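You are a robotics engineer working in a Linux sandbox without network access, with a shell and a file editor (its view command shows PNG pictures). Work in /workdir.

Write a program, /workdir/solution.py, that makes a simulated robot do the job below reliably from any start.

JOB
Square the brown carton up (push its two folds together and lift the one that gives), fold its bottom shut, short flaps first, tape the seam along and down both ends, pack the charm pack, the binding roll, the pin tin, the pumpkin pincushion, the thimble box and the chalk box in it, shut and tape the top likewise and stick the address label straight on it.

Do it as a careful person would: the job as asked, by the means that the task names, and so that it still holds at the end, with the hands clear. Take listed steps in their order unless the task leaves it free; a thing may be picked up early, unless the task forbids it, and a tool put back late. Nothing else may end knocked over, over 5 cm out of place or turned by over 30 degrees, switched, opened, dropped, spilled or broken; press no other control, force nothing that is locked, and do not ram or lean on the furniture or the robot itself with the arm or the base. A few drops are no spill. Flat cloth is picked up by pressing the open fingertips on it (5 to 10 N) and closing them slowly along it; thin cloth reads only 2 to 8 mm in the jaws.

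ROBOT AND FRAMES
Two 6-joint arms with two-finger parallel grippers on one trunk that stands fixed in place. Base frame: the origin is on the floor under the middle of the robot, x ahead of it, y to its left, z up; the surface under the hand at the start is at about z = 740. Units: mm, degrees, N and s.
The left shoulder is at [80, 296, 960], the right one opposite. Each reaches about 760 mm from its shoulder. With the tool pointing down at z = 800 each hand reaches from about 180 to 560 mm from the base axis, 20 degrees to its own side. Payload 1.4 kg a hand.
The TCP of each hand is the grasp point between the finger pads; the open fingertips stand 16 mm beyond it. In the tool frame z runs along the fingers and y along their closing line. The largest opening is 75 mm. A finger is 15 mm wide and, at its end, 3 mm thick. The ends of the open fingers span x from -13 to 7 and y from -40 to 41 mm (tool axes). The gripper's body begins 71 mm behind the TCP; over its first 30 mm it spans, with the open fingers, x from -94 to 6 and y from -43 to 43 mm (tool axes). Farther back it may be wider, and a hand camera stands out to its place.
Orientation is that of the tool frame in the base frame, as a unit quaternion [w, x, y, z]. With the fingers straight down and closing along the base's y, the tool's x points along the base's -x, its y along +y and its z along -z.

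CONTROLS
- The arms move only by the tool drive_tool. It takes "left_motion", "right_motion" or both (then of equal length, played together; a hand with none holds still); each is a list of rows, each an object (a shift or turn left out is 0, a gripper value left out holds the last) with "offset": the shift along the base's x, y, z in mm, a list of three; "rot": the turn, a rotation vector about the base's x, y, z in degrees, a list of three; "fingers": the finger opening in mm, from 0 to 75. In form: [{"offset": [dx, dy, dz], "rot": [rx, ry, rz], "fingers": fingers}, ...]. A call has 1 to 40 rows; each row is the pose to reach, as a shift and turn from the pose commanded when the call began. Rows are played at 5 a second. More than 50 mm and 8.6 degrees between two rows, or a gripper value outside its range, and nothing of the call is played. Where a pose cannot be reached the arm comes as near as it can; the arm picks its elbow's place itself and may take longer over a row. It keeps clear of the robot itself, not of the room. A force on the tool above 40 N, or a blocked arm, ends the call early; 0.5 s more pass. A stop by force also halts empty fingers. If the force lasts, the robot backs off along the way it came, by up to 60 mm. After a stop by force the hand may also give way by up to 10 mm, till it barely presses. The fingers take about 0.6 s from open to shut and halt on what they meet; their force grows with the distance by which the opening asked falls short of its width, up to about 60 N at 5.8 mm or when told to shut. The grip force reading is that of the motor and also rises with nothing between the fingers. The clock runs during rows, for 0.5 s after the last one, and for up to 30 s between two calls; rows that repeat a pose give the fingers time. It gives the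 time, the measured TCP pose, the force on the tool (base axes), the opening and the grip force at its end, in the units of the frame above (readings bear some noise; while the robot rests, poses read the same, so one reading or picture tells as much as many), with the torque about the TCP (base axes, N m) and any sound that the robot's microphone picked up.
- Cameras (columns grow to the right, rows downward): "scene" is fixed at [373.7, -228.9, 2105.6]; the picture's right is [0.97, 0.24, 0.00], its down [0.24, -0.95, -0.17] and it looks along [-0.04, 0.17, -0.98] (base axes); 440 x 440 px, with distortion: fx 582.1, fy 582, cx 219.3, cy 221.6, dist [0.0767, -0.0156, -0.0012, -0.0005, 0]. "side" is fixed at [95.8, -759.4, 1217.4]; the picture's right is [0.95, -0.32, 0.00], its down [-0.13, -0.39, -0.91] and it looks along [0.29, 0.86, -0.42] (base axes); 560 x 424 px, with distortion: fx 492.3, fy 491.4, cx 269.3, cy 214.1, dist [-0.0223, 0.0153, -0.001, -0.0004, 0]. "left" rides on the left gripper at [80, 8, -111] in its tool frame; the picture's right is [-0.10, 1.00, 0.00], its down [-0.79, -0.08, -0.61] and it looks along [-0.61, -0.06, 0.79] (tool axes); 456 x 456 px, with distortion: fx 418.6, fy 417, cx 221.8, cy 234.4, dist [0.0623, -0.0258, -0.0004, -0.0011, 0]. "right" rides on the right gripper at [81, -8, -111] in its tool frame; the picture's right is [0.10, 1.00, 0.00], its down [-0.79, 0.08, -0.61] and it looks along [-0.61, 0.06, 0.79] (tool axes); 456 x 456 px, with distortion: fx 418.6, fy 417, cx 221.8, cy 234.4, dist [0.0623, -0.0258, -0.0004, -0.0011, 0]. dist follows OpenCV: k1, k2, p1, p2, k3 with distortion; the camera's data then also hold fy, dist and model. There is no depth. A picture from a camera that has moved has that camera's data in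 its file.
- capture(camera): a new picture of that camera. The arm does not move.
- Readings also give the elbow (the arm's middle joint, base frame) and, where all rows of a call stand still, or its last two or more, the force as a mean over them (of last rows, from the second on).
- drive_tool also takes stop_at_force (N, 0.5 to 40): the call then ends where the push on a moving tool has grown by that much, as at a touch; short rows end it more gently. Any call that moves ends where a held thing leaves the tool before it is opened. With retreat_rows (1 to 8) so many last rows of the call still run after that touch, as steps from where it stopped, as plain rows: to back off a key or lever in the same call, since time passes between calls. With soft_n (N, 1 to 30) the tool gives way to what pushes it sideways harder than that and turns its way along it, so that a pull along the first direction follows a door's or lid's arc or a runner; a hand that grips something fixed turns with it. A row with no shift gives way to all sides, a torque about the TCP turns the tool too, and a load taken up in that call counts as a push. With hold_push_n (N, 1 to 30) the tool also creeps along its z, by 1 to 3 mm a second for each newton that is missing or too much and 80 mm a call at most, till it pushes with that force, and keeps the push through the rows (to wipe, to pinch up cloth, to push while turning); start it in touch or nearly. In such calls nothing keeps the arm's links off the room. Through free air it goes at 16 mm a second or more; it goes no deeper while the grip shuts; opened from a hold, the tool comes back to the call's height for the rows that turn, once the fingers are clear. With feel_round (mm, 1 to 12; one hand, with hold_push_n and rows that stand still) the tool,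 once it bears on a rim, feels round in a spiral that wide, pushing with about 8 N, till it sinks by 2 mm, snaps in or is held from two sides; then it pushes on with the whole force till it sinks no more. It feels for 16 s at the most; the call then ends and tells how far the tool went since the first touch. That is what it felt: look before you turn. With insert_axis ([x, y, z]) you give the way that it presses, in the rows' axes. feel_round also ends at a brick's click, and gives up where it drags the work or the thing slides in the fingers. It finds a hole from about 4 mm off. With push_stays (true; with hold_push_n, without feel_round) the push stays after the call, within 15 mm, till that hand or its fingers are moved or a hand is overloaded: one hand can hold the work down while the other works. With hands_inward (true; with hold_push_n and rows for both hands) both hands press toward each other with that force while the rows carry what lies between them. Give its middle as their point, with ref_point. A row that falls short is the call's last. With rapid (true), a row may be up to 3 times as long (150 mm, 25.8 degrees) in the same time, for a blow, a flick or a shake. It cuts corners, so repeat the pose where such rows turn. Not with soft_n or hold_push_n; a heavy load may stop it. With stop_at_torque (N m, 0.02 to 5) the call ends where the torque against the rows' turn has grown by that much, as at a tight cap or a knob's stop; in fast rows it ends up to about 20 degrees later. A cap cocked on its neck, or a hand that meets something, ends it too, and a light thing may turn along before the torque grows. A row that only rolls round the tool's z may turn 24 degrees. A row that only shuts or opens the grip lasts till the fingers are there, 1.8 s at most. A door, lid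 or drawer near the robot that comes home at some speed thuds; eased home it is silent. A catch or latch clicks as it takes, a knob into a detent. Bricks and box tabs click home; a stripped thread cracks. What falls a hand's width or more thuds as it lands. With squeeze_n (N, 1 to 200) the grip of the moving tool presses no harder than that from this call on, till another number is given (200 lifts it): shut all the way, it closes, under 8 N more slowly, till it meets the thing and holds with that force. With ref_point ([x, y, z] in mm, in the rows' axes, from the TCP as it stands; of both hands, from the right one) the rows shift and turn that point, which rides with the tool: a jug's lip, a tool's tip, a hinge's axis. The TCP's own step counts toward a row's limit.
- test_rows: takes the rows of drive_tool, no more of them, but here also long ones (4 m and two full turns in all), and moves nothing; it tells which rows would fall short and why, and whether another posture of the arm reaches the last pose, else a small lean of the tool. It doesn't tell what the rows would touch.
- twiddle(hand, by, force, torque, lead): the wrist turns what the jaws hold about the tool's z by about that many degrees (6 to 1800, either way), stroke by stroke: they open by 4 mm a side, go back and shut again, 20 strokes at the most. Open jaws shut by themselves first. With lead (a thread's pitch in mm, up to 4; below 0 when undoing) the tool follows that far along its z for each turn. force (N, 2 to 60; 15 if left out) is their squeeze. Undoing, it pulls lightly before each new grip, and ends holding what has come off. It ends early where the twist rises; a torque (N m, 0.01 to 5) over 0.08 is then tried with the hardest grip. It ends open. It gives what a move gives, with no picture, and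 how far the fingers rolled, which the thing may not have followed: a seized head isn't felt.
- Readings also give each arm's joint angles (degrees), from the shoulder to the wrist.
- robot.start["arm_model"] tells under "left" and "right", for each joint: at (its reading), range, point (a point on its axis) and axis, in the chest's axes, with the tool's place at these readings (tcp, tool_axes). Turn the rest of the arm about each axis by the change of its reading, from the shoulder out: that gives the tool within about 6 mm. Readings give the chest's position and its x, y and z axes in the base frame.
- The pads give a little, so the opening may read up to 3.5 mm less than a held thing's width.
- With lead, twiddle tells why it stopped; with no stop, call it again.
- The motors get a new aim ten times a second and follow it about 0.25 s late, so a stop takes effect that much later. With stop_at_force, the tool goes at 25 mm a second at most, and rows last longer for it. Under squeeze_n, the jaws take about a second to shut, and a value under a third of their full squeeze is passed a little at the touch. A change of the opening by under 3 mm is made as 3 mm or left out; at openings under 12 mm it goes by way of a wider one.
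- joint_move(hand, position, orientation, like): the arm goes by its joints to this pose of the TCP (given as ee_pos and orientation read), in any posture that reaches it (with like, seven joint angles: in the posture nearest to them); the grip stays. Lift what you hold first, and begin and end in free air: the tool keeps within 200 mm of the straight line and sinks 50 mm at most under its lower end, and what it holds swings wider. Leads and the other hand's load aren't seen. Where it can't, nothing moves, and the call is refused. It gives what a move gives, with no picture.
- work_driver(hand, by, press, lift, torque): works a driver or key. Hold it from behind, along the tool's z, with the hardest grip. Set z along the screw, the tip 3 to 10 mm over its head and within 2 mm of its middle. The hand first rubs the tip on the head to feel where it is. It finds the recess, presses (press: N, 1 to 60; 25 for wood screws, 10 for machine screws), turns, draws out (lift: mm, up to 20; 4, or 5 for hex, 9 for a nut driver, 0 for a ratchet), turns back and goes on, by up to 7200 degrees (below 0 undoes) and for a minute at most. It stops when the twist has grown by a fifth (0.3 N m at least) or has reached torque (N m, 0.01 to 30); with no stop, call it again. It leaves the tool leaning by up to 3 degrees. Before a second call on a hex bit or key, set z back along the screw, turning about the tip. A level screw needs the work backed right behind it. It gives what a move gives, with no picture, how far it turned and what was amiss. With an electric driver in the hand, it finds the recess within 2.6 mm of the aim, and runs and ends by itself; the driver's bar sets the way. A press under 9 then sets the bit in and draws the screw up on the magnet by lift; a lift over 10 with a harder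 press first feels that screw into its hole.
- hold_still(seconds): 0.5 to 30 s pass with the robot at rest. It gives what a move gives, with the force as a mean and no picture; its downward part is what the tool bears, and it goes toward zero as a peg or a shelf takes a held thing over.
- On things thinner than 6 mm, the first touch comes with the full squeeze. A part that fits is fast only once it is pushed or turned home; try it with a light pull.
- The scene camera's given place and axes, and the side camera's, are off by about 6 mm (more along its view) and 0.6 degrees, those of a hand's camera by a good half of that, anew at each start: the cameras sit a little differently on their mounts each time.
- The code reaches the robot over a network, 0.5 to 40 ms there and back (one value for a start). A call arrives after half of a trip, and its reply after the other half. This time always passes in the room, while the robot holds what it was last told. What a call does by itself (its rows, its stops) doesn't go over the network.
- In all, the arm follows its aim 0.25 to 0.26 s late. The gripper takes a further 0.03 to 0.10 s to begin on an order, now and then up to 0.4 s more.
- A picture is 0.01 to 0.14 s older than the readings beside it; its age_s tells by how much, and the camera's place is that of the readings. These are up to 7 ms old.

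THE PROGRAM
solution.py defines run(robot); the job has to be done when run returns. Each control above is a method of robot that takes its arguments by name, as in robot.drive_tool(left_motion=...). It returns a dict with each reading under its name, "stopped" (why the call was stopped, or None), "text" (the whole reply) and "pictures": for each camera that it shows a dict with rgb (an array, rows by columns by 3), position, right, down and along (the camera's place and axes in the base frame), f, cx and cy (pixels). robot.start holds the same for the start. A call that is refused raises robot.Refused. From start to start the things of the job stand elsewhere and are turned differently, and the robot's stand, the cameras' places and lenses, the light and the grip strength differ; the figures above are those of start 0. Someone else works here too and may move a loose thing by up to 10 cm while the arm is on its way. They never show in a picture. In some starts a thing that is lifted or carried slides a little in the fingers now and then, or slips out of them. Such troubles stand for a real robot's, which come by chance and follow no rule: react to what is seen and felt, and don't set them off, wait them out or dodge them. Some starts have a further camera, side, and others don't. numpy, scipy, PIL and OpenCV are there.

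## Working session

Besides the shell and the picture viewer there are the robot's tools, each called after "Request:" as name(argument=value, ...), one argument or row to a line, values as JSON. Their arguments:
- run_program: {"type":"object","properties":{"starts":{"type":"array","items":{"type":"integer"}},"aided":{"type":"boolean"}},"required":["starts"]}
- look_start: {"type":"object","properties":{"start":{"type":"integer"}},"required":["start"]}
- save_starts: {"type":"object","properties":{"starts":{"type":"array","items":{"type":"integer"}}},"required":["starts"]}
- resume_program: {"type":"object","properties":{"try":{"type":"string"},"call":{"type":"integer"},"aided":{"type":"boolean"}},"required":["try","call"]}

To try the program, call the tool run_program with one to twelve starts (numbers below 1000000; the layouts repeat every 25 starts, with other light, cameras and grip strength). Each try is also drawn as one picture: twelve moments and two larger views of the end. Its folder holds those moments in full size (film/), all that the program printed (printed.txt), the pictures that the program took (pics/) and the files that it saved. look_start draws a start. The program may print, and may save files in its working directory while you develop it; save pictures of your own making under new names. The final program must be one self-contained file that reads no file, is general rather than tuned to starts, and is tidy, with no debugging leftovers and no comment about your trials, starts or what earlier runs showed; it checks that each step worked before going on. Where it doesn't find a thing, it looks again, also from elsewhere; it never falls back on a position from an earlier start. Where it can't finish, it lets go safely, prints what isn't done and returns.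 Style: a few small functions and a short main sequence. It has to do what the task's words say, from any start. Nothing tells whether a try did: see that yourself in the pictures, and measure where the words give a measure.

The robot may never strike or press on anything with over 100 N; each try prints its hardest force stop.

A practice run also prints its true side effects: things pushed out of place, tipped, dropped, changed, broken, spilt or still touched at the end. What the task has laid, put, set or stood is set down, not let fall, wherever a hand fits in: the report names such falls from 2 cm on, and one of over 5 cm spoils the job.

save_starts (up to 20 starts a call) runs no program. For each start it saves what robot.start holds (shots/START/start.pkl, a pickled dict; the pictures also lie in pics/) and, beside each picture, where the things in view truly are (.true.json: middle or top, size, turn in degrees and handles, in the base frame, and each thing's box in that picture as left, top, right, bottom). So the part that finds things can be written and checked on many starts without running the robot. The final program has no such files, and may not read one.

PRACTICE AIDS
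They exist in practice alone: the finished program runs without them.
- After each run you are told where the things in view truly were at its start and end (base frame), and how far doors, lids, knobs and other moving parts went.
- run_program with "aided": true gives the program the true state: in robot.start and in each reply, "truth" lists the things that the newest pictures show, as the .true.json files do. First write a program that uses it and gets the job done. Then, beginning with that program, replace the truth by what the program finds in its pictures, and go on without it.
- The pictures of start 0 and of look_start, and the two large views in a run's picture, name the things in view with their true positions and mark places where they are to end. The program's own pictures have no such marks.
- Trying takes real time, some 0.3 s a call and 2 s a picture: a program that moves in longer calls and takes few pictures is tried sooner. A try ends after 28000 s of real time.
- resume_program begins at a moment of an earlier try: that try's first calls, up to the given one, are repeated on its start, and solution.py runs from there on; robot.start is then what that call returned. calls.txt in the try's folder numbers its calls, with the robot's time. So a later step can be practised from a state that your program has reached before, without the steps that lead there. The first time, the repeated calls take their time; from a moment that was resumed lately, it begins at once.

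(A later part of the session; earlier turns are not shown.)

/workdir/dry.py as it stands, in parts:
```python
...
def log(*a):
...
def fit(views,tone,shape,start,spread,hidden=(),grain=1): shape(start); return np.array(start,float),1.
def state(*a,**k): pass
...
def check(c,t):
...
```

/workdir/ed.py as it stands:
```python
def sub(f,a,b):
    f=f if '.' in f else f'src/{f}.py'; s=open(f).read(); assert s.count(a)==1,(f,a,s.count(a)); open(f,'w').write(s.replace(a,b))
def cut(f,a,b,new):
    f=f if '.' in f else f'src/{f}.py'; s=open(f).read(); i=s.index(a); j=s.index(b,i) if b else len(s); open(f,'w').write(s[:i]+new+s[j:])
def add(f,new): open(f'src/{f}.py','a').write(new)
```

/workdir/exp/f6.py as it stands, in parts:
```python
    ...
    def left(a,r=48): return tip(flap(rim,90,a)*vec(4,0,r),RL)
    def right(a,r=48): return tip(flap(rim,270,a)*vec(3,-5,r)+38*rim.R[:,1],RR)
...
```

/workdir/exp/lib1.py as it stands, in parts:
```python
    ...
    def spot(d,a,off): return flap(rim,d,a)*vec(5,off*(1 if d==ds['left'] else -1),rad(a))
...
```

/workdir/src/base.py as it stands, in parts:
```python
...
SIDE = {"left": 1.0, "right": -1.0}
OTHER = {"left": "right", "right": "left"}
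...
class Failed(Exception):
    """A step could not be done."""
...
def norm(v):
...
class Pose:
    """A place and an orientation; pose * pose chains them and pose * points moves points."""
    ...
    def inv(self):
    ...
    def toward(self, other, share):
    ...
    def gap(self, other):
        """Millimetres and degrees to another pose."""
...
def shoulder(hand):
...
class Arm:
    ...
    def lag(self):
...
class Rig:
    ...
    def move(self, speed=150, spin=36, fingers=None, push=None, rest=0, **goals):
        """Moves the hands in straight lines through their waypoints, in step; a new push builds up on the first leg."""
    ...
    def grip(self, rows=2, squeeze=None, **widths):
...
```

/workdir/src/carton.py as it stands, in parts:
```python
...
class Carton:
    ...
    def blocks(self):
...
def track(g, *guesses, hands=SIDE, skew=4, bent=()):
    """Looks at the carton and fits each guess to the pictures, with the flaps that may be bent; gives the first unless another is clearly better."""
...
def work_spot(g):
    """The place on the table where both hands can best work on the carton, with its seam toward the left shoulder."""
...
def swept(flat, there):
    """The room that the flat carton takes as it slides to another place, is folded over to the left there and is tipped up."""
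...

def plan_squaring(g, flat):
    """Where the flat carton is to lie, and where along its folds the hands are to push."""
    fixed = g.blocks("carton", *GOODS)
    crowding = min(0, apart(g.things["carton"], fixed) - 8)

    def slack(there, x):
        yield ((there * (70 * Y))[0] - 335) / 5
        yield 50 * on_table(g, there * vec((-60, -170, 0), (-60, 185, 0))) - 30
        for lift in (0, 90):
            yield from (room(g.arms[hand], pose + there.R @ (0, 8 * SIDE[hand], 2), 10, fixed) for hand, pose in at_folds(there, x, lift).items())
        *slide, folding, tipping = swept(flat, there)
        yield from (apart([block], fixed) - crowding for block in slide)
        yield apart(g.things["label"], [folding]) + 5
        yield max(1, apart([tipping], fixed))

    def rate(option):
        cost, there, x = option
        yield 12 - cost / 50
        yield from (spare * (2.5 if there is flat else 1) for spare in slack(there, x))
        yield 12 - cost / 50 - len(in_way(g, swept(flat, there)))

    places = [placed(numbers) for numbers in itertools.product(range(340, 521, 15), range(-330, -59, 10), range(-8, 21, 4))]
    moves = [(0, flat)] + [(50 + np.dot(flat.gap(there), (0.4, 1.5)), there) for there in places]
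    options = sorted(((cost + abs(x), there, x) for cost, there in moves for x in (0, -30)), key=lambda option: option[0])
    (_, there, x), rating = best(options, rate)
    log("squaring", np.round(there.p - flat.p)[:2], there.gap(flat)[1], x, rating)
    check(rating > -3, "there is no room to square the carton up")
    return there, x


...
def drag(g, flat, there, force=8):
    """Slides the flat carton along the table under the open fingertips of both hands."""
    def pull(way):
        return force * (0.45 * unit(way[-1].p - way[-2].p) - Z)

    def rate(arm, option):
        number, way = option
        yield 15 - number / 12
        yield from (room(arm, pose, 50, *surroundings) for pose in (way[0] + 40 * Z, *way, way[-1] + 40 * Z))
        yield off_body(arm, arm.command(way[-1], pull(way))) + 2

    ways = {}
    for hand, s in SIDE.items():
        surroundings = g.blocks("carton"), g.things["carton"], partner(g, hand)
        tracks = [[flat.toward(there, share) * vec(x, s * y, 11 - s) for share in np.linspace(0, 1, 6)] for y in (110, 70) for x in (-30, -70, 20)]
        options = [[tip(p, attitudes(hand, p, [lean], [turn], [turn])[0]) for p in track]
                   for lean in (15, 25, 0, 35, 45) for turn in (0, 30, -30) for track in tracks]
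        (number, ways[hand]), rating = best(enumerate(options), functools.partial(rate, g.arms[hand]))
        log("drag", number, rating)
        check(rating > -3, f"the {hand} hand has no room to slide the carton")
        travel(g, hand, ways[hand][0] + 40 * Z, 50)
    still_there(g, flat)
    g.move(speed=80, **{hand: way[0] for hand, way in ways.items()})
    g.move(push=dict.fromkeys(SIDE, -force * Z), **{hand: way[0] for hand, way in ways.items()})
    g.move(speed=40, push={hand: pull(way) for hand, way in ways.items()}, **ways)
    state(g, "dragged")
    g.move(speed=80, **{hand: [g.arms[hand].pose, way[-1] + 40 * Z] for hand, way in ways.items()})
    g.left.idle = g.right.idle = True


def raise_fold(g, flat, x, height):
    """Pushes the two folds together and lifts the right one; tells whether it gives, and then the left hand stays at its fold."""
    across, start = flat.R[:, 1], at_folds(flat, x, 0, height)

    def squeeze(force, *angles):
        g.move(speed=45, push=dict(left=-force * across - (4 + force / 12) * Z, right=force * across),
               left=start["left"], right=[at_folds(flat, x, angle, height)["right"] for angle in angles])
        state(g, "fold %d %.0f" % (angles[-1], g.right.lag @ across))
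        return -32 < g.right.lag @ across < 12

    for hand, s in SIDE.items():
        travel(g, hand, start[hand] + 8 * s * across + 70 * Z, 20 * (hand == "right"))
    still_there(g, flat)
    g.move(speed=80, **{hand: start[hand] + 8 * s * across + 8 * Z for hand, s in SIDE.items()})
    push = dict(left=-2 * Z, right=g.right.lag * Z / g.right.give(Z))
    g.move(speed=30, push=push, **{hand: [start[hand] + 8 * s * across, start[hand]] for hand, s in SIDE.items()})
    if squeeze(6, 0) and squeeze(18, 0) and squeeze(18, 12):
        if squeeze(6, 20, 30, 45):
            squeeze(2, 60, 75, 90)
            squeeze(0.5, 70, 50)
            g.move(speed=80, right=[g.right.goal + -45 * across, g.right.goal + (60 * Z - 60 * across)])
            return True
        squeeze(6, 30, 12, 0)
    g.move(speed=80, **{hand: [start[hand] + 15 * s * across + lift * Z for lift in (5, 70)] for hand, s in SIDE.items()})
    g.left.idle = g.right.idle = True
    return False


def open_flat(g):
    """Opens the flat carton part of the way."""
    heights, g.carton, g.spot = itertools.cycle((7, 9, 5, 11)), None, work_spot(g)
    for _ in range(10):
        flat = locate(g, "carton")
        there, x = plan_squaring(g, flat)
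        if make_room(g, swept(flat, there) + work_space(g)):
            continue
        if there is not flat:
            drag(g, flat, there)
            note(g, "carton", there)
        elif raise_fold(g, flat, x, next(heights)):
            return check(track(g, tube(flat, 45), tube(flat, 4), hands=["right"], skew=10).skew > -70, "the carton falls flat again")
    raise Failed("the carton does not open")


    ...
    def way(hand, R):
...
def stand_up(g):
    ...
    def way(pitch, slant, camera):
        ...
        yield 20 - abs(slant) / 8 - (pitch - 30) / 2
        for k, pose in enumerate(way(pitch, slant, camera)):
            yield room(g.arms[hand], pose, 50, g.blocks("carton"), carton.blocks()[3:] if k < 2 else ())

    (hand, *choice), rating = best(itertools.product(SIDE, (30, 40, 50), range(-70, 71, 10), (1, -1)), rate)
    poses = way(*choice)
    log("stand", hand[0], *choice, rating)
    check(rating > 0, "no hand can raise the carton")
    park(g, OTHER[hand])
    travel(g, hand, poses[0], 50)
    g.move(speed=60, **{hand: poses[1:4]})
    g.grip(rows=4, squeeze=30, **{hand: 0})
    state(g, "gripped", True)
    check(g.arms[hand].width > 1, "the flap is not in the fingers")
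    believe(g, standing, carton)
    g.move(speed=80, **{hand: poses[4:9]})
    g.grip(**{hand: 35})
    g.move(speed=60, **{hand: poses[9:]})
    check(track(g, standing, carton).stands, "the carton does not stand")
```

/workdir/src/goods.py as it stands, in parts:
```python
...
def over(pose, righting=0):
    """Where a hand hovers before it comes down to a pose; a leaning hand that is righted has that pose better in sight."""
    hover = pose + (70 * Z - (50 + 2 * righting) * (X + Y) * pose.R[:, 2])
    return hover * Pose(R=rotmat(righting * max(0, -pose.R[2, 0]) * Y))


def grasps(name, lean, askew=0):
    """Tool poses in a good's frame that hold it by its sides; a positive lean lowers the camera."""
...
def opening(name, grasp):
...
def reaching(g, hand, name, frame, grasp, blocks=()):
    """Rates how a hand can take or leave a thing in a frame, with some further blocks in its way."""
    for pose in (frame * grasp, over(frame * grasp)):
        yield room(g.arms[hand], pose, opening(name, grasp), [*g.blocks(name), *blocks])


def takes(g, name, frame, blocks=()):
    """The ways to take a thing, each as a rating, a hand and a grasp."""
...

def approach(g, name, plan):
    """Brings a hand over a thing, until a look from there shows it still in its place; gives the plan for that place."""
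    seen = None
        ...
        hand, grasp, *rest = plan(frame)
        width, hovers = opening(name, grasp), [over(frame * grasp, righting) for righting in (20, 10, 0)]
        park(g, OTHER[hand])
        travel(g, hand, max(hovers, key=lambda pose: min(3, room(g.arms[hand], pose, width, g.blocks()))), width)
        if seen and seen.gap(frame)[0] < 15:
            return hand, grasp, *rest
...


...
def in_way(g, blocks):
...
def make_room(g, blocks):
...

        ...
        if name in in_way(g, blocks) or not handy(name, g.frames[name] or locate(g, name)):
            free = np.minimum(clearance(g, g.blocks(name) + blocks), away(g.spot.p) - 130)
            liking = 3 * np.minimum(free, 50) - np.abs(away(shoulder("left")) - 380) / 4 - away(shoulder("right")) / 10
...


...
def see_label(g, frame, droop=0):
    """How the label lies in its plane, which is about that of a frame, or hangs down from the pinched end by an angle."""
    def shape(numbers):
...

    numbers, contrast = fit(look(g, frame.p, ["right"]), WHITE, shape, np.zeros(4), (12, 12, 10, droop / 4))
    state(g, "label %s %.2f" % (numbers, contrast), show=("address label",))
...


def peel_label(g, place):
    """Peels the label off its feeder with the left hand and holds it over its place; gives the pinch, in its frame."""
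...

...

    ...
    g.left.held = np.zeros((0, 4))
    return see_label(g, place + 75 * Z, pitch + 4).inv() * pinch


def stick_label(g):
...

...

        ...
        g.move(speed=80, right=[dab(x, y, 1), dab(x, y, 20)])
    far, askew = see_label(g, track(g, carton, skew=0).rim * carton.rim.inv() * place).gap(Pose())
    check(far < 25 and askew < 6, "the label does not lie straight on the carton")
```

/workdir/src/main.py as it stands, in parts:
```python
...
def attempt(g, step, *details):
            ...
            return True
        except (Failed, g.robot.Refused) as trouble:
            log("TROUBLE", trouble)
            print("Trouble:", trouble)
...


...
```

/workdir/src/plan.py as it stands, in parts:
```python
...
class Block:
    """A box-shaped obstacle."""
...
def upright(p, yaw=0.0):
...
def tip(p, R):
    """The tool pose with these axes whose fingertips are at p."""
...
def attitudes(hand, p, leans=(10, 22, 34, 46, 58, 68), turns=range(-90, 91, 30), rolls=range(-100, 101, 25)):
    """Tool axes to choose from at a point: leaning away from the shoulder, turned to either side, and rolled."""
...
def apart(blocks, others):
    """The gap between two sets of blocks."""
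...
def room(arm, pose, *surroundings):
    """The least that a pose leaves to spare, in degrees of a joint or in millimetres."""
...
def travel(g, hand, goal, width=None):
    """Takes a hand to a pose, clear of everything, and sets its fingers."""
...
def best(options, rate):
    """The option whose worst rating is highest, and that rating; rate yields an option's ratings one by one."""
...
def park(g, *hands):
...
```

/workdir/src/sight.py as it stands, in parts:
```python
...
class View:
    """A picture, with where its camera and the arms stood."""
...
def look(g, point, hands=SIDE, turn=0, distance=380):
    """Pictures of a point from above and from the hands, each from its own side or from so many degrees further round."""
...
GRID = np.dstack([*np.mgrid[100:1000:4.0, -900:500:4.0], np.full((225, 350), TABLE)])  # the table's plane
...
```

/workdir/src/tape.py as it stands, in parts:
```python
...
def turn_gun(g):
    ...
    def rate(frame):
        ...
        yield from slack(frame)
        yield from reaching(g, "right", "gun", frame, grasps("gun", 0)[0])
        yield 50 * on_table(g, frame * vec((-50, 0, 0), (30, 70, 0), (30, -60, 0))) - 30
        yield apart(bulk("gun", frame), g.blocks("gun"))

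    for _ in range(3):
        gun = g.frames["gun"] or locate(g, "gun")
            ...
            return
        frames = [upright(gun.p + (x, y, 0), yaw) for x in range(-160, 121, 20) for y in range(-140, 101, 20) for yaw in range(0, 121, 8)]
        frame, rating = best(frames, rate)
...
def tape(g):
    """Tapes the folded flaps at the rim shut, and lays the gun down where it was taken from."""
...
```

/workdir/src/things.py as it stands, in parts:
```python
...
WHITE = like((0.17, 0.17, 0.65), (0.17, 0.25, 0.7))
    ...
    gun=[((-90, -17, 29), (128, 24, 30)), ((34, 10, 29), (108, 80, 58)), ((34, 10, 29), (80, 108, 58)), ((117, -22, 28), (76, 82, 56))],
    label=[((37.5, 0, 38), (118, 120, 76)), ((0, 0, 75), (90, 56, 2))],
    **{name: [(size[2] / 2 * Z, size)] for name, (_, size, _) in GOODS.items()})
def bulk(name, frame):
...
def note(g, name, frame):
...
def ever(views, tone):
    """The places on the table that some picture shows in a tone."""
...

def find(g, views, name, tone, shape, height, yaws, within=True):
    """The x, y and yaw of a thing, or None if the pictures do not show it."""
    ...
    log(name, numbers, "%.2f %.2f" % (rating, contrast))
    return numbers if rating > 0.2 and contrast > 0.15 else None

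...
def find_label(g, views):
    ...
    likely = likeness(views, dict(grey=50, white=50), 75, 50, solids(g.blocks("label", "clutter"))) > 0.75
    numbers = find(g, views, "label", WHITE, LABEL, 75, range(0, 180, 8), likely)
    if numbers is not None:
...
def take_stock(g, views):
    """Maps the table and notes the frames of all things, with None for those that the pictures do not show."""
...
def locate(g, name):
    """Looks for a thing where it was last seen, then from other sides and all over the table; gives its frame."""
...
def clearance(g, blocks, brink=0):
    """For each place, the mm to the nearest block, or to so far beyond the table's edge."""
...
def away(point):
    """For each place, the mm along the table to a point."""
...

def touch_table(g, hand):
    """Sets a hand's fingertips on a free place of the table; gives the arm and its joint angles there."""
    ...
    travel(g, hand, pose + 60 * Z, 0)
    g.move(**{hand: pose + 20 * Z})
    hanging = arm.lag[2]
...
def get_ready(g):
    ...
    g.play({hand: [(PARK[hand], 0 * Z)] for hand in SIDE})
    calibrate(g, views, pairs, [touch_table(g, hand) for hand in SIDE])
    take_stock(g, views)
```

```bash
cd /workdir && cat > /tmp/e.py <<'E'
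from ed import *
T='src/things.py'; C='src/carton.py'; G='src/goods.py'; P='src/tape.py'; M='src/main.py'
sub(T,'((0, 0, 75), (90, 56, 2))]','((0, 0, 75), (100, 66, 12))]')
sub(T,'def find(g, views, name, tone, shape, height, yaws, within=True):','def find(g, views, name, tone, shape, height, yaws, within=True, least=0.2):')
sub(T,'if rating > 0.2 and contrast','if rating > least and contrast')
sub(T,'range(0, 180, 8), likely)','range(0, 180, 8), likely, 0.45)')
cut(T,'def touch_table(g, hand):','    g.move(**{hand: pose + 20 * Z})','''def bare_place(g, hand):
    """Brings a hand over a place where it sees nothing on the table; gives its pose with the fingertips down there."""
    for _ in range(4):
        handy = np.minimum(clearance(g, g.blocks()), 60) - np.abs(away(shoulder(hand)) - 390) / 6 - np.abs(GRID[..., 1]) / 20
        place = GRID.reshape(-1, 3)[handy.argmax()]
        pose, _ = best((tip(place, R) for R in attitudes(hand, place, (10, 25, 40))), lambda p: [room(g.arms[hand], p, 0, g.blocks())])
        travel(g, hand, pose * Pose(-75 * Z))
        log("bare", place, "%.2f" % ever([View(g, hand)], filled)[away(place) < 32].mean())
        if ever([View(g, hand)], filled)[away(place) < 32].mean() < 0.15:
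            return pose
        g.things["clutter"].append(Block(Pose(place), (80, 80, 80)))
    raise Failed("there is no bare place on the table")


def touch_table(g, hand):
    """Sets a hand's fingertips on the table; gives the arm and its joint angles there."""
    arm, pose = g.arms[hand], bare_place(g, hand)
    g.grip(**{hand: 0})
''')
sub(T,'''for hand in SIDE])
    take_stock(g, views)
''','''for hand in SIDE])
    take_stock(g, views)
    for name in ("gun", "label"):
        if not g.frames[name]:
            locate(g, name)
''')
# squaring
sub(C,'def plan_squaring(g, flat):\n    """Where the flat carton is to lie, and where along its folds the hands are to push."""','def plan_squaring(g, flat, reluctance):\n    """Where the flat carton is to lie, with some reluctance to move it, and where along its folds the hands are to push."""')
sub(C,'''        *slide, folding, tipping = swept(flat, there)
''','''        *slide, folding, _ = swept(flat, there)
''')
sub(C,'''        yield max(1, apart([tipping], fixed))
''','')
sub(C,'''        yield 12 - cost / 50 - len(in_way(g, swept(flat, there)))
''','''        blocks = swept(flat, there)
        yield 12 - cost / 50 - len(in_way(g, blocks)) - np.interp(apart(blocks[-1:], fixed), (-10, 5), (6, 0))
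''')
sub(C,'[(50 + np.dot(','[(reluctance + np.dot(')
sub(C,'''    heights, g.carton, g.spot = itertools.cycle((7, 9, 5, 11)), None, work_spot(g)
''','''    heights, reluctance = itertools.cycle((7, 5, 9, 4)), 50
    g.carton, g.spot = None, work_spot(g)
''')
sub(C,'plan_squaring(g, flat)\n','plan_squaring(g, flat, reluctance)\n')
sub(C,'''            note(g, "carton", there)
''','''            note(g, "carton", there)
            reluctance += 100
''')
sub(C,'''    state(g, "dragged")
''','''    g.move(push={hand: arm.push + 0.2 * arm.lag.clip(-20, 20) * (X + Y) for hand, arm in g.arms.items()}, left=g.left.goal, right=g.right.goal)
    state(g, "dragged %s %s" % (np.round(g.left.lag), np.round(g.right.lag)))
''')
sub(C,'[start[hand] + 15 * s * across + lift * Z for lift in (5, 70)]','[g.arms[hand].pose + 8 * s * across + lift * Z for lift in (15, 70)]')
# gun
sub(P,'''        yield from reaching(g, "right", "gun", frame, grasps("gun", 0)[0])
''','')
sub(P,'''        yield apart(bulk("gun", frame), g.blocks("gun"))
''','''        yield apart(bulk("gun", frame), g.blocks("gun"))
        yield best(ways, lambda way: itertools.chain(way[:1], reaching(g, way[1], "gun", frame, way[2])))[1]
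''')
sub(P,'''        frames = [upright(gun.p''','''        ways = list(takes(g, "gun", gun))
        frames = [upright(gun.p''')
# goods
sub(G,'''    for pose in (frame * grasp, over(frame * grasp)):
        yield room(g.arms[hand], pose, opening(name, grasp), [*g.blocks(name), *blocks])
''','''    pose = frame * grasp
    for share in (0, 1, 0.5):
        yield room(g.arms[hand], pose.toward(over(pose), share), opening(name, grasp), [*g.blocks(name), *blocks])
''')
sub(G,'''        width, hovers = opening(name, grasp), [over(frame * grasp, righting) for righting in (20, 10, 0)]
        park(g, OTHER[hand])
        travel(g, hand, max(hovers, key=lambda pose: min(3, room(g.arms[hand], pose, width, g.blocks()))), width)
''','''        park(g, OTHER[hand])
        travel(g, hand, hover(g, hand, name, grasp), opening(name, grasp))
''')
sub(G,'''def approach(g, name, plan):''','''def hover(g, hand, name, grasp):
    """The pose over a thing that has it best in sight, of those from which the way down is clear."""
    def rate(above):
        yield 3
        yield room(g.arms[hand], above, opening(name, grasp), g.blocks())
        yield from (room(g.arms[hand], above.toward(pose, share), opening(name, grasp), g.blocks(name)) for share in (0.3, 0.6))

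    pose = g.frames[name] * grasp
    return best((over(pose, righting) for righting in (20, 10, 0)), rate)[0]


def approach(g, name, plan):''')
sub(G,'''    hover = pose + (70 * Z - (50 + 2 * righting) * (X + Y) * pose.R[:, 2])
    return hover * Pose(''','''    above = pose + (70 * Z - (50 + 2 * righting) * (X + Y) * pose.R[:, 2])
    return above * Pose(''')
sub(G,'free = np.minimum(clearance(g, g.blocks(name) + blocks), away(g.spot.p) - 130)','free = np.min([clearance(g, g.blocks(name) + blocks), away(g.spot.p) - 130, away(g.things["gun"][1].pose.p) - 170], axis=0)')
cut(G,'    numbers, contrast = fit(look(g, frame.p','def peel_label','''    for turn in (0, 40, -40):
        numbers, contrast = fit(look(g, frame.p, ["right"], turn), WHITE, shape, np.zeros(4), (12, 12, 10, droop / 4))
        state(g, "label %s %.2f" % (numbers, contrast), show=("address label",))
        if contrast > 0.4 and norm(numbers[:2]) < 25:
            return upright((*numbers[:2], 0), numbers[2])


''')
sub(G,'''"""How the label lies in its plane, which is about that of a frame, or hangs down from the pinched end by an angle."""''','''"""How the label lies off a frame, or hangs down from its pinched end by an angle there; None if no look shows that clearly."""''')
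sub(G,'return see_label(g, place + 75 * Z, pitch + 4).inv() * pinch','return (see_label(g, place + 75 * Z, pitch + 4) or Pose()).inv() * pinch')
sub(G,'''    far, askew = see_label(g, track(g, carton, skew=0).rim * carton.rim.inv() * place).gap(Pose())
    check(far < 25 and askew < 6, "the label does not lie straight on the carton")''','''    laid = see_label(g, track(g, carton, skew=0).rim * carton.rim.inv() * place)
    check(laid and laid.gap(Pose())[1] < 6, "the label does not lie straight on the carton")''')
sub(M,'except (Failed, g.robot.Refused) as trouble:\n            log("TROUBLE", trouble)','except Exception as trouble:\n            log("TROUBLE", trouble, "" if isinstance(trouble, Failed) else __import__("traceback").format_exc()[-400:])')
E
python3 /tmp/e.py && ./mk && grep -n "plan_squaring" dry.py exp/* 2>/dev/null | head; sed -n 1,80p dry.py | cut -c1-230
```

```text
# dry run of exp steps on synthetic layouts: python3 dry.py 'code' layouts...
exec(open('/workdir/mock.py').read())
import traceback, multiprocessing
def log(*a):
    if a and not str(a[0]).startswith(('#','  #','roll','chose')): OUT.append((a[-1] if isinstance(a[-1],float) else 99,re.sub(r'\[ +','[',re.sub(r' +',' ',' '.join('%.0f'%x if isinstance(x,float) else str(x) for x in a))).replace
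def fit(views,tone,shape,start,spread,hidden=(),grain=1): shape(start); return np.array(start,float),1.
def state(*a,**k): pass
View.mask=lambda v,g:0
_check=check
def check(c,t):
    if not c and ('room' in t or 'no hand' in t): _check(c,t)
def _finder(name,g,views): return note(g,name,g.frames[name])
def holds(*a): return True
Arm.lag=property(lambda s:np.zeros(3))
def notice_moves(*a): pass
FINDERS={n:functools.partial(_finder,n) for n in FINDERS}
if 'make_room' not in globals():
    def make_room(g,f): log('ROOM')
if os.path.exists('dry_extra.py'): exec(open('dry_extra.py').read())
def one(s):
    global OUT,PICS
    OUT=[]; PICS=[]; g,F,m=layout(s); g.frames=F; g.homes=dict(F); m.noisy=1; t0=time.time(); bad=''
    try: exec(sys.argv[1],globals(),dict(g=g,F=F,s=s))
    except Exception as e:
        tb=traceback.extract_tb(e.__traceback__)[2:]; bad='%s in %s'%(str(e)[:90],'>'.join(f.name+('' if isinstance(e,Failed) else ':%d'%f.lineno) for f in tb if f.name!='check')); PICS.append(draw(g,s))
    return s,bad,OUT,(m.t,m.calls,m.shots,time.time()-t0),PICS
ims=[]; said=set(); T=[]; L=[int(a) for a in sys.argv[2:] if a!='v']; line=''
for s,bad,out,t,p in multiprocessing.Pool(2).imap(one,L or range(25)):
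    ims+=p; T.append(t); low=min(out+[(99,'')])
    if 'v' in sys.argv: print(s,'; '.join(k for k,_ in itertools.groupby(o for _,o in out)),bad)
    elif bad: print(s,'FAILED','same' if bad in said else bad,out[-1][1] if out and bad not in said else ''); said.add(bad)
    elif low[0]<1: line+='%d: %s | '%(s,low[1])
print('low:',line); print('max s/calls/pics/cpu',np.max(T,0).astype(int))
if ims: montage(ims[:12],4,gamma=1)
```

```bash
cd /workdir && time timeout 560 python3 -u dry.py 'steps(g,1,24,tries=False)' 7 8 4 14 v 2>&1 | sed -E 's/(track|stow|still|drag|flank|stand|aside|label|pinch)[^;]*; //g' | cut -c1-700
```

```text
7 squaring [17 -23] 13 -30 5; shift bindi r [292 300] 2; shift charm r [412 252] -3; TIGHT pick:8 rbody 2; TIGHT pick:10 rbody 2; squaring [17 -23] 13 -30 5; squaring [0 0] 0 -30 11; rest [-120 0] 64 10; shift gun r [260 -366] 12; shift charm l [292 12] 12; shift bindi l [244 36] 12; shift pin t l [244 36] 12; shift pumpk l [292 12] 12; shift thimb l [244 36] 12; shift chalk l [292 12] 12; shift gun r [380 -366] 12 
8 squaring [-56 -11] 3 0 9; shift chalk l [412 156] 12; squaring [-11 9] 11 0 10; shift charm l [364 204] 12; squaring [-56 9] 3 0 10; squaring [0 0] 0 0 12; rest [-20 40] 56 12; shift gun r [527 -414] 12; TIGHT hold_seam:12 lJ 1; TIGHT hold_seam:13 lJ 1; TIGHT lay_tape:3 lJ 1; TIGHT lay_tape:4 lJ 1; TIGHT lay_tape:7 lJ 1; TIGHT lay_tape:8 lJ 1; TIGHT lift_off:2 lJ 1; TIGHT lift_off:3 lJ 1; shift charm l [388 36] 12; shift bindi l [388 12] 12; shift pin t l [388 12] 12; shift pumpk l [388 12] 12; shift thimb l [388 12] 12; shift chalk l [388 12] 12; shift gun r [547 -454] 12 
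4 squaring [0 0] 0 -30 10; shift thimb l [412 156] 12; shift chalk r [316 156] 12; squaring [0 0] 0 -30 11; rest [0 0] 40 14; shift gun r [436 -465] 12; TIGHT hold_seam:12 lJ 1; TIGHT hold_seam:13 lJ 1; TIGHT lay_tape:3 lJ 1; TIGHT lay_tape:4 lJ 1; TIGHT lay_tape:7 lJ 1; TIGHT lay_tape:8 lJ 1; TIGHT lift_off:2 lJ 1; TIGHT lift_off:3 lJ 1; shift charm l [292 12] 12; shift bindi l [268 12] 12; shift pumpk l [340 -36] 12; shift thimb l [292 12] 12; shift chalk l [292 12] 12; shift gun r [436 -465] 12 
14 squaring [19 -3] 10 -30 5; shift charm l [340 204] 12; shift pin t l [628 204] 11; squaring [19 -3] 10 -30 5; squaring [0 0] 0 -30 11; rest [0 0] 40 14; shift gun r [435 -458] 12; TIGHT hold_seam:12 lJ 1; TIGHT hold_seam:13 lJ 1; TIGHT lay_tape:3 lJ 1; TIGHT lay_tape:4 lJ 1; TIGHT lay_tape:7 lJ 1; TIGHT lay_tape:8 lJ 1; TIGHT lift_off:2 lJ 1; TIGHT lift_off:3 lJ 1; shift charm l [292 12] 12; shift pin t l [340 -36] 12; shift pumpk l [292 12] 12; shift thimb l [340 -36] 9; shift chalk l [292 12] 12; shift gun r [435 -458] 12 
low: 
max s/calls/pics/cpu [1633  681  130  106]
real	3m14.575s
user	5m30.362s
sys	0m0.675s
```

Request:
run_program(
  starts=[149,154,157,158,159,161,162,163,164,165,166,167],
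  aided=true,
)

```text
start 149: the program ran to its end; ended at 1969 s after 940 calls; force stops 0; side effects: none; picture: runs/098_start149/film.png
truly, at the start (base frame, mm): brown carton middle [375.0, -35.0, 742.0], turned -70.0 degrees; charm pack middle [530.0, 193.0, 752.0], turned 83.0 degrees; brown carton inside top [333.0, -50.0, 813.0], turned -70.0 degrees; binding roll middle [445.0, 200.0, 759.0], turned 106.0 degrees; pin tin middle [361.0, 306.0, 750.0], turned 142.0 degrees; pumpkin pincushion middle [363.0, 141.0, 756.0], turned -92.0 degrees; thimble box middle [610.0, 60.0, 756.0], turned -49.0 degrees; chalk box middle [599.0, 281.0, 750.0], turned -105.0 degrees; address label middle [681.0, 193.0, 815.0], turned -86.0 degrees; brown carton left bottom flap middle [287.0, -35.0, 748.0], turned to 0.0 degrees (shut 90.0, open 0.0); brown carton front bottom flap middle [294.0, -64.0, 742.0], turned to 0.0 degrees (shut 90.0, open 0.0); brown carton left wall middle [365.0, -6.0, 748.0], turned to 2.0 degrees (shut 90.0, open 0.0); brown carton back bottom flap middle [342.0, -196.0, 751.0], turned to 0.0 degrees (shut 90.0, open 0.0); brown carton back wall middle [423.0, -166.0, 751.0], turned to 178.0 degrees (shut 90.0, open 0.0); brown carton right bottom flap middle [356.0, -223.0, 744.0], turned to -0.0 degrees (shut 90.0, open 0.0); brown carton left top flap middle [442.0, 22.0, 748.0], turned to 0.0 degrees (shut 90.0, open 0.0)
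truly, at the end (base frame, mm): 
truly, parts that move: brown carton left bottom flap turns from 90 (shut) to 0 (open) degrees: 0 at the start, -0.2 to 135.6 on the way, 89.9 at the end; brown carton front bottom flap turns from 90 (shut) to 0 (open) degrees: 0 at the start, -1.5 to 90.4 on the way, 90 at the end; brown carton left wall turns from 90 (shut) to 0 (open) degrees: 2 at the start, 2 to 104.5 on the way, 89.8 at the end; brown carton back bottom flap turns from 90 (shut) to 0 (open) degrees: 0 at the start, -0.1 to 90.3 on the way, 90 at the end; brown carton back wall turns from 90 (shut) to 0 (open) degrees: 178 at the start, 45 to 178 on the way, 90.2 at the end; brown carton right bottom flap turns from 90 (shut) to 0 (open) degrees: -0 at the start, -0.1 to 136 on the way, 89.7 at the end; brown carton left top flap turns from 90 (shut) to 0 (open) degrees: 0 at the start, -0.1 to 123.2 on the way, 89.9 at the end; brown carton right wall turns from 90 (shut) to 0 (open) degrees: 2 at the start, 2 to 135 on the way, 89.8 at the end
Trouble: an arm was stopped
The job is done.

start 154: the program ran to its end; ended at 1986 s after 914 calls; force stops 0; side effects: none; picture: runs/098_start154/film.png
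truly, at the start (base frame, mm): brown carton middle [398.0, -125.0, 742.0], turned -90.0 degrees; charm pack middle [352.0, 219.0, 752.0], turned -179.0 degrees; brown carton inside top [353.0, -125.0, 813.0], turned -90.0 degrees; binding roll middle [249.0, 203.0, 759.0], turned 144.0 degrees; pin tin middle [254.0, 98.0, 750.0], turned 20.0 degrees; pumpkin pincushion middle [513.0, 156.0, 756.0], turned -88.0 degrees; thimble box middle [449.0, 29.0, 756.0], turned -137.0 degrees; chalk box middle [591.0, -58.0, 750.0], turned 12.0 degrees; address label middle [581.0, 105.0, 815.0], turned -90.0 degrees; brown carton left bottom flap middle [316.0, -95.0, 748.0], turned to 0.0 degrees (shut 90.0, open 0.0); brown carton front bottom flap middle [312.0, -125.0, 742.0], turned to 0.0 degrees (shut 90.0, open 0.0); brown carton left wall middle [398.0, -95.0, 748.0], turned to 2.0 degrees (shut 90.0, open 0.0); brown carton back bottom flap middle [312.0, -265.0, 751.0], turned to 0.0 degrees (shut 90.0, open 0.0); brown carton back wall middle [398.0, -265.0, 751.0], turned to 178.0 degrees (shut 90.0, open 0.0); brown carton left top flap middle [480.0, -95.0, 748.0], turned to 0.0 degrees (shut 90.0, open 0.0); brown carton front top flap middle [484.0, -125.0, 742.0], turned to 0.0 degrees (shut 90.0, open 0.0)
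truly, at the end (base frame, mm): brown carton middle [493.0, -161.0, 792.0], turned -55.0 degrees; address label middle [383.0, -192.0, 845.0], turned -145.0 degrees; red tape gun middle [435.0, -465.0, 769.0], turned 9.0 degrees; brown carton back wall middle [377.0, -244.0, 792.0], turned to 90.2 degrees (shut 90.0, open 0.0); brown carton back top flap middle [406.0, -224.0, 843.0], turned to 90.2 degrees (shut 90.0, open 0.0); swift arm middle [418.0, -643.0, 748.0], turned 0.0 degrees; brown carton right top flap middle [473.0, -257.0, 839.0], turned to 89.9 degrees (shut 90.0, open 0.0); swift arm middle [418.0, -705.0, 748.0], turned 0.0 degrees; brown carton right wall middle [494.0, -286.0, 792.0], turned to 89.8 degrees (shut 90.0, open 0.0); brown carton left top flap middle [397.0, -149.0, 839.0], turned to 89.9 degrees (shut 90.0, open 0.0); brown carton front top flap middle [464.0, -182.0, 843.0], turned to 90.2 degrees (shut 90.0, open 0.0); upper swift foot middle [418.0, -770.0, 750.0], turned 0.0 degrees; brown carton left wall middle [376.0, -120.0, 792.0], turned to 89.8 degrees (shut 90.0, open 0.0)
truly, parts that move: brown carton left bottom flap turns from 90 (shut) to 0 (open) degrees: 0 at the start, -0.2 to 131.7 on the way, 89.7 at the end; brown carton front bottom flap turns from 90 (shut) to 0 (open) degrees: 0 at the start, -0.5 to 90.4 on the way, 90 at the end; brown carton left wall turns from 90 (shut) to 0 (open) degrees: 2 at the start, 2 to 103.5 on the way, 89.8 at the end; brown carton back bottom flap turns from 90 (shut) to 0 (open) degrees: 0 at the start, -4.7 to 90.3 on the way, 90 at the end; brown carton back wall turns from 90 (shut) to 0 (open) degrees: 178 at the start, 45 to 178 on the way, 90.2 at the end; brown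 carton left top flap turns from 90 (shut) to 0 (open) degrees: 0 at the start, 0 to 123.5 on the way, 89.9 at the end; brown carton front top flap turns from 90 (shut) to 0 (open) degrees: 0 at the start, 0 to 90.3 on the way, 90.2 at the end; brown carton back top flap turns from 90 (shut) to 0 (open) degrees: 0 at the start, -0.7 to 90.4 on the way, 90.2 at the end
Trouble: an arm was stopped
The job is done.

start 157: the program ran to its end; ended at 2261 s after 1082 calls; force stops 0; side effects: none; picture: runs/098_start157/film.png
truly, at the start (base frame, mm): brown carton middle [327.0, -8.0, 742.0], turned -81.0 degrees; charm pack middle [208.0, 138.0, 752.0], turned 78.0 degrees; brown carton inside top [283.0, -15.0, 813.0], turned -81.0 degrees; binding roll middle [206.0, 237.0, 759.0], turned -145.0 degrees; pin tin middle [335.0, 238.0, 750.0], turned -161.0 degrees; pumpkin pincushion middle [417.0, 162.0, 756.0], turned 161.0 degrees; thimble box middle [280.0, 159.0, 756.0], turned 103.0 degrees; chalk box middle [426.0, 305.0, 750.0], turned -17.0 degrees; address label middle [564.0, 233.0, 815.0], turned -117.0 degrees; brown carton left bottom flap middle [240.0, 9.0, 748.0], turned to 0.0 degrees (shut 90.0, open 0.0); brown carton left wall middle [322.0, 22.0, 748.0], turned to 2.0 degrees (shut 90.0, open 0.0); brown carton front bottom flap middle [241.0, -22.0, 742.0], turned to 0.0 degrees (shut 90.0, open 0.0); brown carton left top flap middle [403.0, 35.0, 748.0], turned to 0.0 degrees (shut 90.0, open 0.0); brown carton back bottom flap middle [264.0, -160.0, 751.0], turned to 0.0 degrees (shut 90.0, open 0.0); brown carton front top flap middle [412.0, 6.0, 742.0], turned to 0.0 degrees (shut 90.0, open 0.0); brown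 carton back wall middle [349.0, -146.0, 751.0], turned to 178.0 degrees (shut 90.0, open 0.0)
truly, at the end (base frame, mm): brown carton middle [483.0, -110.0, 792.0], turned -59.0 degrees; address label middle [373.0, -133.0, 845.0], turned -148.0 degrees; swift arm middle [368.0, -543.0, 748.0], turned 0.0 degrees; red tape gun middle [373.0, -365.0, 769.0], turned 15.0 degrees; swift arm middle [368.0, -605.0, 748.0], turned 0.0 degrees; upper swift foot middle [368.0, -670.0, 750.0], turned 0.0 degrees; brown carton back wall middle [360.0, -185.0, 792.0], turned to 90.6 degrees (shut 90.0, open 0.0); brown carton back top flap middle [390.0, -166.0, 843.0], turned to 90.2 degrees (shut 90.0, open 0.0); brown carton right top flap middle [455.0, -204.0, 839.0], turned to 89.9 degrees (shut 90.0, open 0.0); brown carton right wall middle [473.0, -235.0, 792.0], turned to 89.4 degrees (shut 90.0, open 0.0); brown carton front top flap middle [452.0, -128.0, 843.0], turned to 90.2 degrees (shut 90.0, open 0.0); brown carton left top flap middle [387.0, -90.0, 839.0], turned to 89.9 degrees (shut 90.0, open 0.0)
truly, parts that move: brown carton left bottom flap turns from 90 (shut) to 0 (open) degrees: 0 at the start, -0.1 to 129.7 on the way, 89.7 at the end; brown carton left wall turns from 90 (shut) to 0 (open) degrees: 2 at the start, 2 to 101.9 on the way, 89.4 at the end; brown carton front bottom flap turns from 90 (shut) to 0 (open) degrees: 0 at the start, -1.5 to 90.4 on the way, 90 at the end; brown carton left top flap turns from 90 (shut) to 0 (open) degrees: 0 at the start, -0.1 to 123.7 on the way, 89.9 at the end; brown carton back bottom flap turns from 90 (shut) to 0 (open) degrees: 0 at the start, -3.4 to 90.3 on the way, 90 at the end; brown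 carton front top flap turns from 90 (shut) to 0 (open) degrees: 0 at the start, -0.8 to 90.3 on the way, 90.2 at the end; brown carton back wall turns from 90 (shut) to 0 (open) degrees: 178 at the start, 45 to 178 on the way, 90.6 at the end; brown carton right bottom flap turns from 90 (shut) to 0 (open) degrees: -0 at the start, -0.1 to 133.5 on the way, 89.7 at the end
The job is done.

start 158: the program ran to its end; ended at 2257 s after 1073 calls; force stops 0; side effects: none; picture: runs/098_start158/film.png
truly, at the start (base frame, mm): brown carton middle [488.0, -111.0, 742.0], turned -79.0 degrees; charm pack middle [390.0, 57.0, 752.0], turned -170.0 degrees; brown carton inside top [444.0, -119.0, 813.0], turned -79.0 degrees; binding roll middle [592.0, 200.0, 759.0], turned 78.0 degrees; pin tin middle [421.0, 238.0, 750.0], turned -12.0 degrees; pumpkin pincushion middle [501.0, 230.0, 756.0], turned -84.0 degrees; thimble box middle [585.0, 126.0, 756.0], turned -6.0 degrees; chalk box middle [489.0, 64.0, 750.0], turned 40.0 degrees; address label middle [702.0, 149.0, 815.0], turned -62.0 degrees; brown carton left bottom flap middle [401.0, -96.0, 748.0], turned to 0.0 degrees (shut 90.0, open 0.0); brown carton front bottom flap middle [403.0, -127.0, 742.0], turned to 0.0 degrees (shut 90.0, open 0.0); brown carton back bottom flap middle [429.0, -264.0, 751.0], turned to 0.0 degrees (shut 90.0, open 0.0); brown carton left wall middle [482.0, -81.0, 748.0], turned to 2.0 degrees (shut 90.0, open 0.0); brown carton right bottom flap middle [438.0, -293.0, 744.0], turned to -0.0 degrees (shut 90.0, open 0.0); brown carton back wall middle [514.0, -248.0, 751.0], turned to 178.0 degrees (shut 90.0, open 0.0); brown carton right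 wall middle [519.0, -278.0, 744.0], turned to 2.0 degrees (shut 90.0, open 0.0)
truly, at the end (base frame, mm): brown carton middle [497.0, -145.0, 792.0], turned -49.0 degrees; address label middle [389.0, -188.0, 845.0], turned -143.0 degrees; brown carton back wall middle [388.0, -240.0, 792.0], turned to 90.1 degrees (shut 90.0, open 0.0); brown carton back top flap middle [415.0, -217.0, 843.0], turned to 90.3 degrees (shut 90.0, open 0.0); brown carton right top flap middle [486.0, -243.0, 839.0], turned to 89.9 degrees (shut 90.0, open 0.0); swift arm middle [518.0, -589.0, 748.0], turned 1.0 degrees; brown carton right wall middle [509.0, -270.0, 792.0], turned to 89.9 degrees (shut 90.0, open 0.0); red tape gun middle [549.0, -462.0, 769.0], turned -8.0 degrees; brown carton back bottom flap middle [415.0, -217.0, 742.0], turned to 90.0 degrees (shut 90.0, open 0.0); brown carton left top flap middle [399.0, -143.0, 839.0], turned to 89.9 degrees (shut 90.0, open 0.0); swift arm middle [518.0, -655.0, 748.0], turned 0.0 degrees; brown carton front top flap middle [470.0, -169.0, 843.0], turned to 90.2 degrees (shut 90.0, open 0.0); upper swift foot middle [518.0, -720.0, 750.0], turned 0.0 degrees; brown carton left wall middle [375.0, -116.0, 792.0], turned to 89.9 degrees (shut 90.0, open 0.0)
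truly, parts that move: brown carton left bottom flap turns from 90 (shut) to 0 (open) degrees: 0 at the start, -0.2 to 131.7 on the way, 89.7 at the end; brown carton front bottom flap turns from 90 (shut) to 0 (open) degrees: 0 at the start, -1.5 to 90.4 on the way, 90 at the end; brown carton back bottom flap turns from 90 (shut) to 0 (open) degrees: 0 at the start, -0.3 to 90.3 on the way, 90 at the end; brown carton left wall turns from 90 (shut) to 0 (open) degrees: 2 at the start, 2 to 103 on the way, 89.9 at the end; brown carton right bottom flap turns from 90 (shut) to 0 (open) degrees: -0 at the start, -0 to 132.2 on the way, 89.7 at the end; brown carton back wall turns from 90 (shut) to 0 (open) degrees: 178 at the start, 45 to 178 on the way, 90.1 at the end; brown carton right wall turns from 90 (shut) to 0 (open) degrees: 2 at the start, 2 to 135 on the way, 89.9 at the end; brown carton left top flap turns from 90 (shut) to 0 (open) degrees: 0 at the start, -0.2 to 122 on the way, 89.9 at the end
Trouble: the tape does not hold
The job is done.

start 159: the program ran to its end; ended at 1902 s after 895 calls; force stops 0; side effects: none; picture: runs/098_start159/film.png
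truly, at the start (base frame, mm): brown carton middle [380.0, -207.0, 742.0], turned -98.0 degrees; charm pack middle [395.0, 33.0, 752.0], turned 169.0 degrees; brown carton inside top [336.0, -200.0, 813.0], turned -98.0 degrees; binding roll middle [445.0, 117.0, 759.0], turned 85.0 degrees; pin tin middle [273.0, 80.0, 750.0], turned -178.0 degrees; pumpkin pincushion middle [523.0, -29.0, 756.0], turned 19.0 degrees; thimble box middle [392.0, -44.0, 756.0], turned 149.0 degrees; chalk box middle [279.0, 8.0, 750.0], turned 157.0 degrees; address label middle [596.0, 68.0, 815.0], turned -89.0 degrees; brown carton left bottom flap middle [303.0, -165.0, 748.0], turned to 0.0 degrees (shut 90.0, open 0.0); brown carton front bottom flap middle [295.0, -194.0, 742.0], turned to 0.0 degrees (shut 90.0, open 0.0); brown carton left wall middle [385.0, -177.0, 748.0], turned to 2.0 degrees (shut 90.0, open 0.0); brown carton back bottom flap middle [274.0, -332.0, 751.0], turned to 0.0 degrees (shut 90.0, open 0.0); brown carton back wall middle [359.0, -345.0, 751.0], turned to 178.0 degrees (shut 90.0, open 0.0); brown carton left top flap middle [466.0, -189.0, 748.0], turned to 0.0 degrees (shut 90.0, open 0.0); brown carton right bottom flap middle [273.0, -363.0, 744.0], turned to -0.0 degrees (shut 90.0, open 0.0)
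truly, at the end (base frame, mm): brown carton middle [512.0, -157.0, 792.0], turned -53.0 degrees; address label middle [403.0, -194.0, 845.0], turned -146.0 degrees; red tape gun middle [464.0, -554.0, 769.0], turned 1.0 degrees; brown carton back wall middle [397.0, -243.0, 792.0], turned to 90.2 degrees (shut 90.0, open 0.0); brown carton back top flap middle [425.0, -222.0, 843.0], turned to 90.2 degrees (shut 90.0, open 0.0); swift arm middle [418.0, -693.0, 748.0], turned 0.0 degrees; brown carton right top flap middle [494.0, -253.0, 839.0], turned to 89.9 degrees (shut 90.0, open 0.0); brown carton right wall middle [515.0, -282.0, 792.0], turned to 89.8 degrees (shut 90.0, open 0.0); swift arm middle [418.0, -755.0, 748.0], turned 0.0 degrees; brown carton left top flap middle [415.0, -147.0, 839.0], turned to 89.9 degrees (shut 90.0, open 0.0); brown carton front top flap middle [483.0, -179.0, 843.0], turned to 90.1 degrees (shut 90.0, open 0.0); brown carton left wall middle [393.0, -119.0, 792.0], turned to 89.8 degrees (shut 90.0, open 0.0); upper swift foot middle [418.0, -820.0, 750.0], turned 0.0 degrees
truly, parts that move: brown carton left bottom flap turns from 90 (shut) to 0 (open) degrees: 0 at the start, -0.1 to 128.3 on the way, 89.7 at the end; brown carton front bottom flap turns from 90 (shut) to 0 (open) degrees: 0 at the start, -2.1 to 90.4 on the way, 90 at the end; brown carton left wall turns from 90 (shut) to 0 (open) degrees: 2 at the start, 2 to 135 on the way, 89.8 at the end; brown carton back bottom flap turns from 90 (shut) to 0 (open) degrees: 0 at the start, -0.5 to 90.2 on the way, 90 at the end; brown carton back wall turns from 90 (shut) to 0 (open) degrees: 178 at the start, 45 to 178 on the way, 90.2 at the end; brown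 carton left top flap turns from 90 (shut) to 0 (open) degrees: 0 at the start, 0 to 123.8 on the way, 89.9 at the end; brown carton right bottom flap turns from 90 (shut) to 0 (open) degrees: -0 at the start, -0.2 to 137.4 on the way, 89.7 at the end; brown carton right wall turns from 90 (shut) to 0 (open) degrees: 2 at the start, 2 to 135 on the way, 89.8 at the end
Trouble: an arm was stopped
The job is done.

start 161: the program ran to its end; ended at 2064 s after 967 calls; force stops 0; side effects: none; picture: runs/098_start161/film.png
truly, at the start (base frame, mm): brown carton middle [317.0, -151.0, 742.0], turned -82.0 degrees; charm pack middle [253.0, 42.0, 752.0], turned 138.0 degrees; brown carton inside top [272.0, -157.0, 813.0], turned -82.0 degrees; binding roll middle [282.0, 132.0, 759.0], turned 158.0 degrees; pin tin middle [416.0, 95.0, 750.0], turned 91.0 degrees; pumpkin pincushion middle [429.0, 7.0, 756.0], turned 177.0 degrees; thimble box middle [516.0, -101.0, 756.0], turned -92.0 degrees; chalk box middle [419.0, 184.0, 750.0], turned 121.0 degrees; address label middle [509.0, 161.0, 815.0], turned -104.0 degrees; brown carton back wall middle [337.0, -289.0, 751.0], turned to 178.0 degrees (shut 90.0, open 0.0); brown carton back bottom flap middle [251.0, -302.0, 751.0], turned to 0.0 degrees (shut 90.0, open 0.0); brown carton back top flap middle [422.0, -277.0, 751.0], turned to 0.0 degrees (shut 90.0, open 0.0); brown carton left wall middle [312.0, -121.0, 748.0], turned to 2.0 degrees (shut 90.0, open 0.0); brown carton front bottom flap middle [231.0, -163.0, 742.0], turned to 0.0 degrees (shut 90.0, open 0.0); brown carton front top flap middle [402.0, -138.0, 742.0], turned to 0.0 degrees (shut 90.0, open 0.0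); brown carton left bottom flap middle [231.0, -133.0, 748.0], turned to 0.0 degrees (shut 90.0, open 0.0)
truly, at the end (base frame, mm): brown carton middle [498.0, -153.0, 792.0], turned -53.0 degrees; address label middle [386.0, -188.0, 845.0], turned -145.0 degrees; red tape gun middle [381.0, -483.0, 769.0], turned -1.0 degrees; swift arm middle [368.0, -643.0, 748.0], turned 0.0 degrees; brown carton back wall middle [383.0, -239.0, 792.0], turned to 90.2 degrees (shut 90.0, open 0.0); brown carton back top flap middle [411.0, -217.0, 843.0], turned to 90.2 degrees (shut 90.0, open 0.0); swift arm middle [368.0, -705.0, 748.0], turned 0.0 degrees; brown carton right top flap middle [480.0, -249.0, 839.0], turned to 89.9 degrees (shut 90.0, open 0.0); upper swift foot middle [368.0, -770.0, 750.0], turned 0.0 degrees; brown carton back bottom flap middle [411.0, -217.0, 742.0], turned to 90.0 degrees (shut 90.0, open 0.0); brown carton left top flap middle [401.0, -143.0, 839.0], turned to 89.9 degrees (shut 90.0, open 0.0); brown carton front top flap middle [469.0, -174.0, 843.0], turned to 90.2 degrees (shut 90.0, open 0.0); brown carton left wall middle [379.0, -114.0, 792.0], turned to 89.8 degrees (shut 90.0, open 0.0)
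truly, parts that move: brown carton back wall turns from 90 (shut) to 0 (open) degrees: 178 at the start, 45 to 178 on the way, 90.2 at the end; brown carton back bottom flap turns from 90 (shut) to 0 (open) degrees: 0 at the start, -0.2 to 90.3 on the way, 90 at the end; brown carton back top flap turns from 90 (shut) to 0 (open) degrees: 0 at the start, -0.9 to 90.4 on the way, 90.2 at the end; brown carton left wall turns from 90 (shut) to 0 (open) degrees: 2 at the start, 2 to 101.9 on the way, 89.8 at the end; brown carton front bottom flap turns from 90 (shut) to 0 (open) degrees: 0 at the start, -1.5 to 90.4 on the way, 90 at the end; brown carton front top flap turns from 90 (shut) to 0 (open) degrees: 0 at the start, -0.3 to 90.3 on the way, 90.2 at the end; brown carton left bottom flap turns from 90 (shut) to 0 (open) degrees: 0 at the start, -0.6 to 132.8 on the way, 89.8 at the end; brown carton left top flap turns from 90 (shut) to 0 (open) degrees: 0 at the start, -1.1 to 123.8 on the way, 89.9 at the end
The job is done.

start 162: the program ran to its end; ended at 1932 s after 892 calls; force stops 0; side effects: none; picture: runs/098_start162/film.png
truly, at the start (base frame, mm): brown carton middle [398.0, -175.0, 742.0], turned -90.0 degrees; charm pack middle [399.0, 91.0, 752.0], turned 10.0 degrees; brown carton inside top [353.0, -175.0, 813.0], turned -90.0 degrees; binding roll middle [494.0, 10.0, 759.0], turned -89.0 degrees; pin tin middle [244.0, 88.0, 750.0], turned 7.0 degrees; pumpkin pincushion middle [575.0, -48.0, 756.0], turned -1.0 degrees; thimble box middle [325.0, 159.0, 756.0], turned -60.0 degrees; chalk box middle [497.0, 112.0, 750.0], turned -170.0 degrees; address label middle [581.0, 55.0, 815.0], turned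 -90.0 degrees; brown carton back wall middle [398.0, -315.0, 751.0], turned to 178.0 degrees (shut 90.0, open 0.0); brown carton back bottom flap middle [312.0, -315.0, 751.0], turned to 0.0 degrees (shut 90.0, open 0.0); brown carton right wall middle [398.0, -345.0, 744.0], turned to 2.0 degrees (shut 90.0, open 0.0); brown carton left wall middle [398.0, -145.0, 748.0], turned to 2.0 degrees (shut 90.0, open 0.0); brown carton front bottom flap middle [312.0, -175.0, 742.0], turned to 0.0 degrees (shut 90.0, open 0.0); brown carton back top flap middle [484.0, -315.0, 751.0], turned to 0.0 degrees (shut 90.0, open 0.0); brown carton right bottom flap middle [315.0, -345.0, 744.0], turned to -0.0 degrees (shut 90.0, open 0.0)
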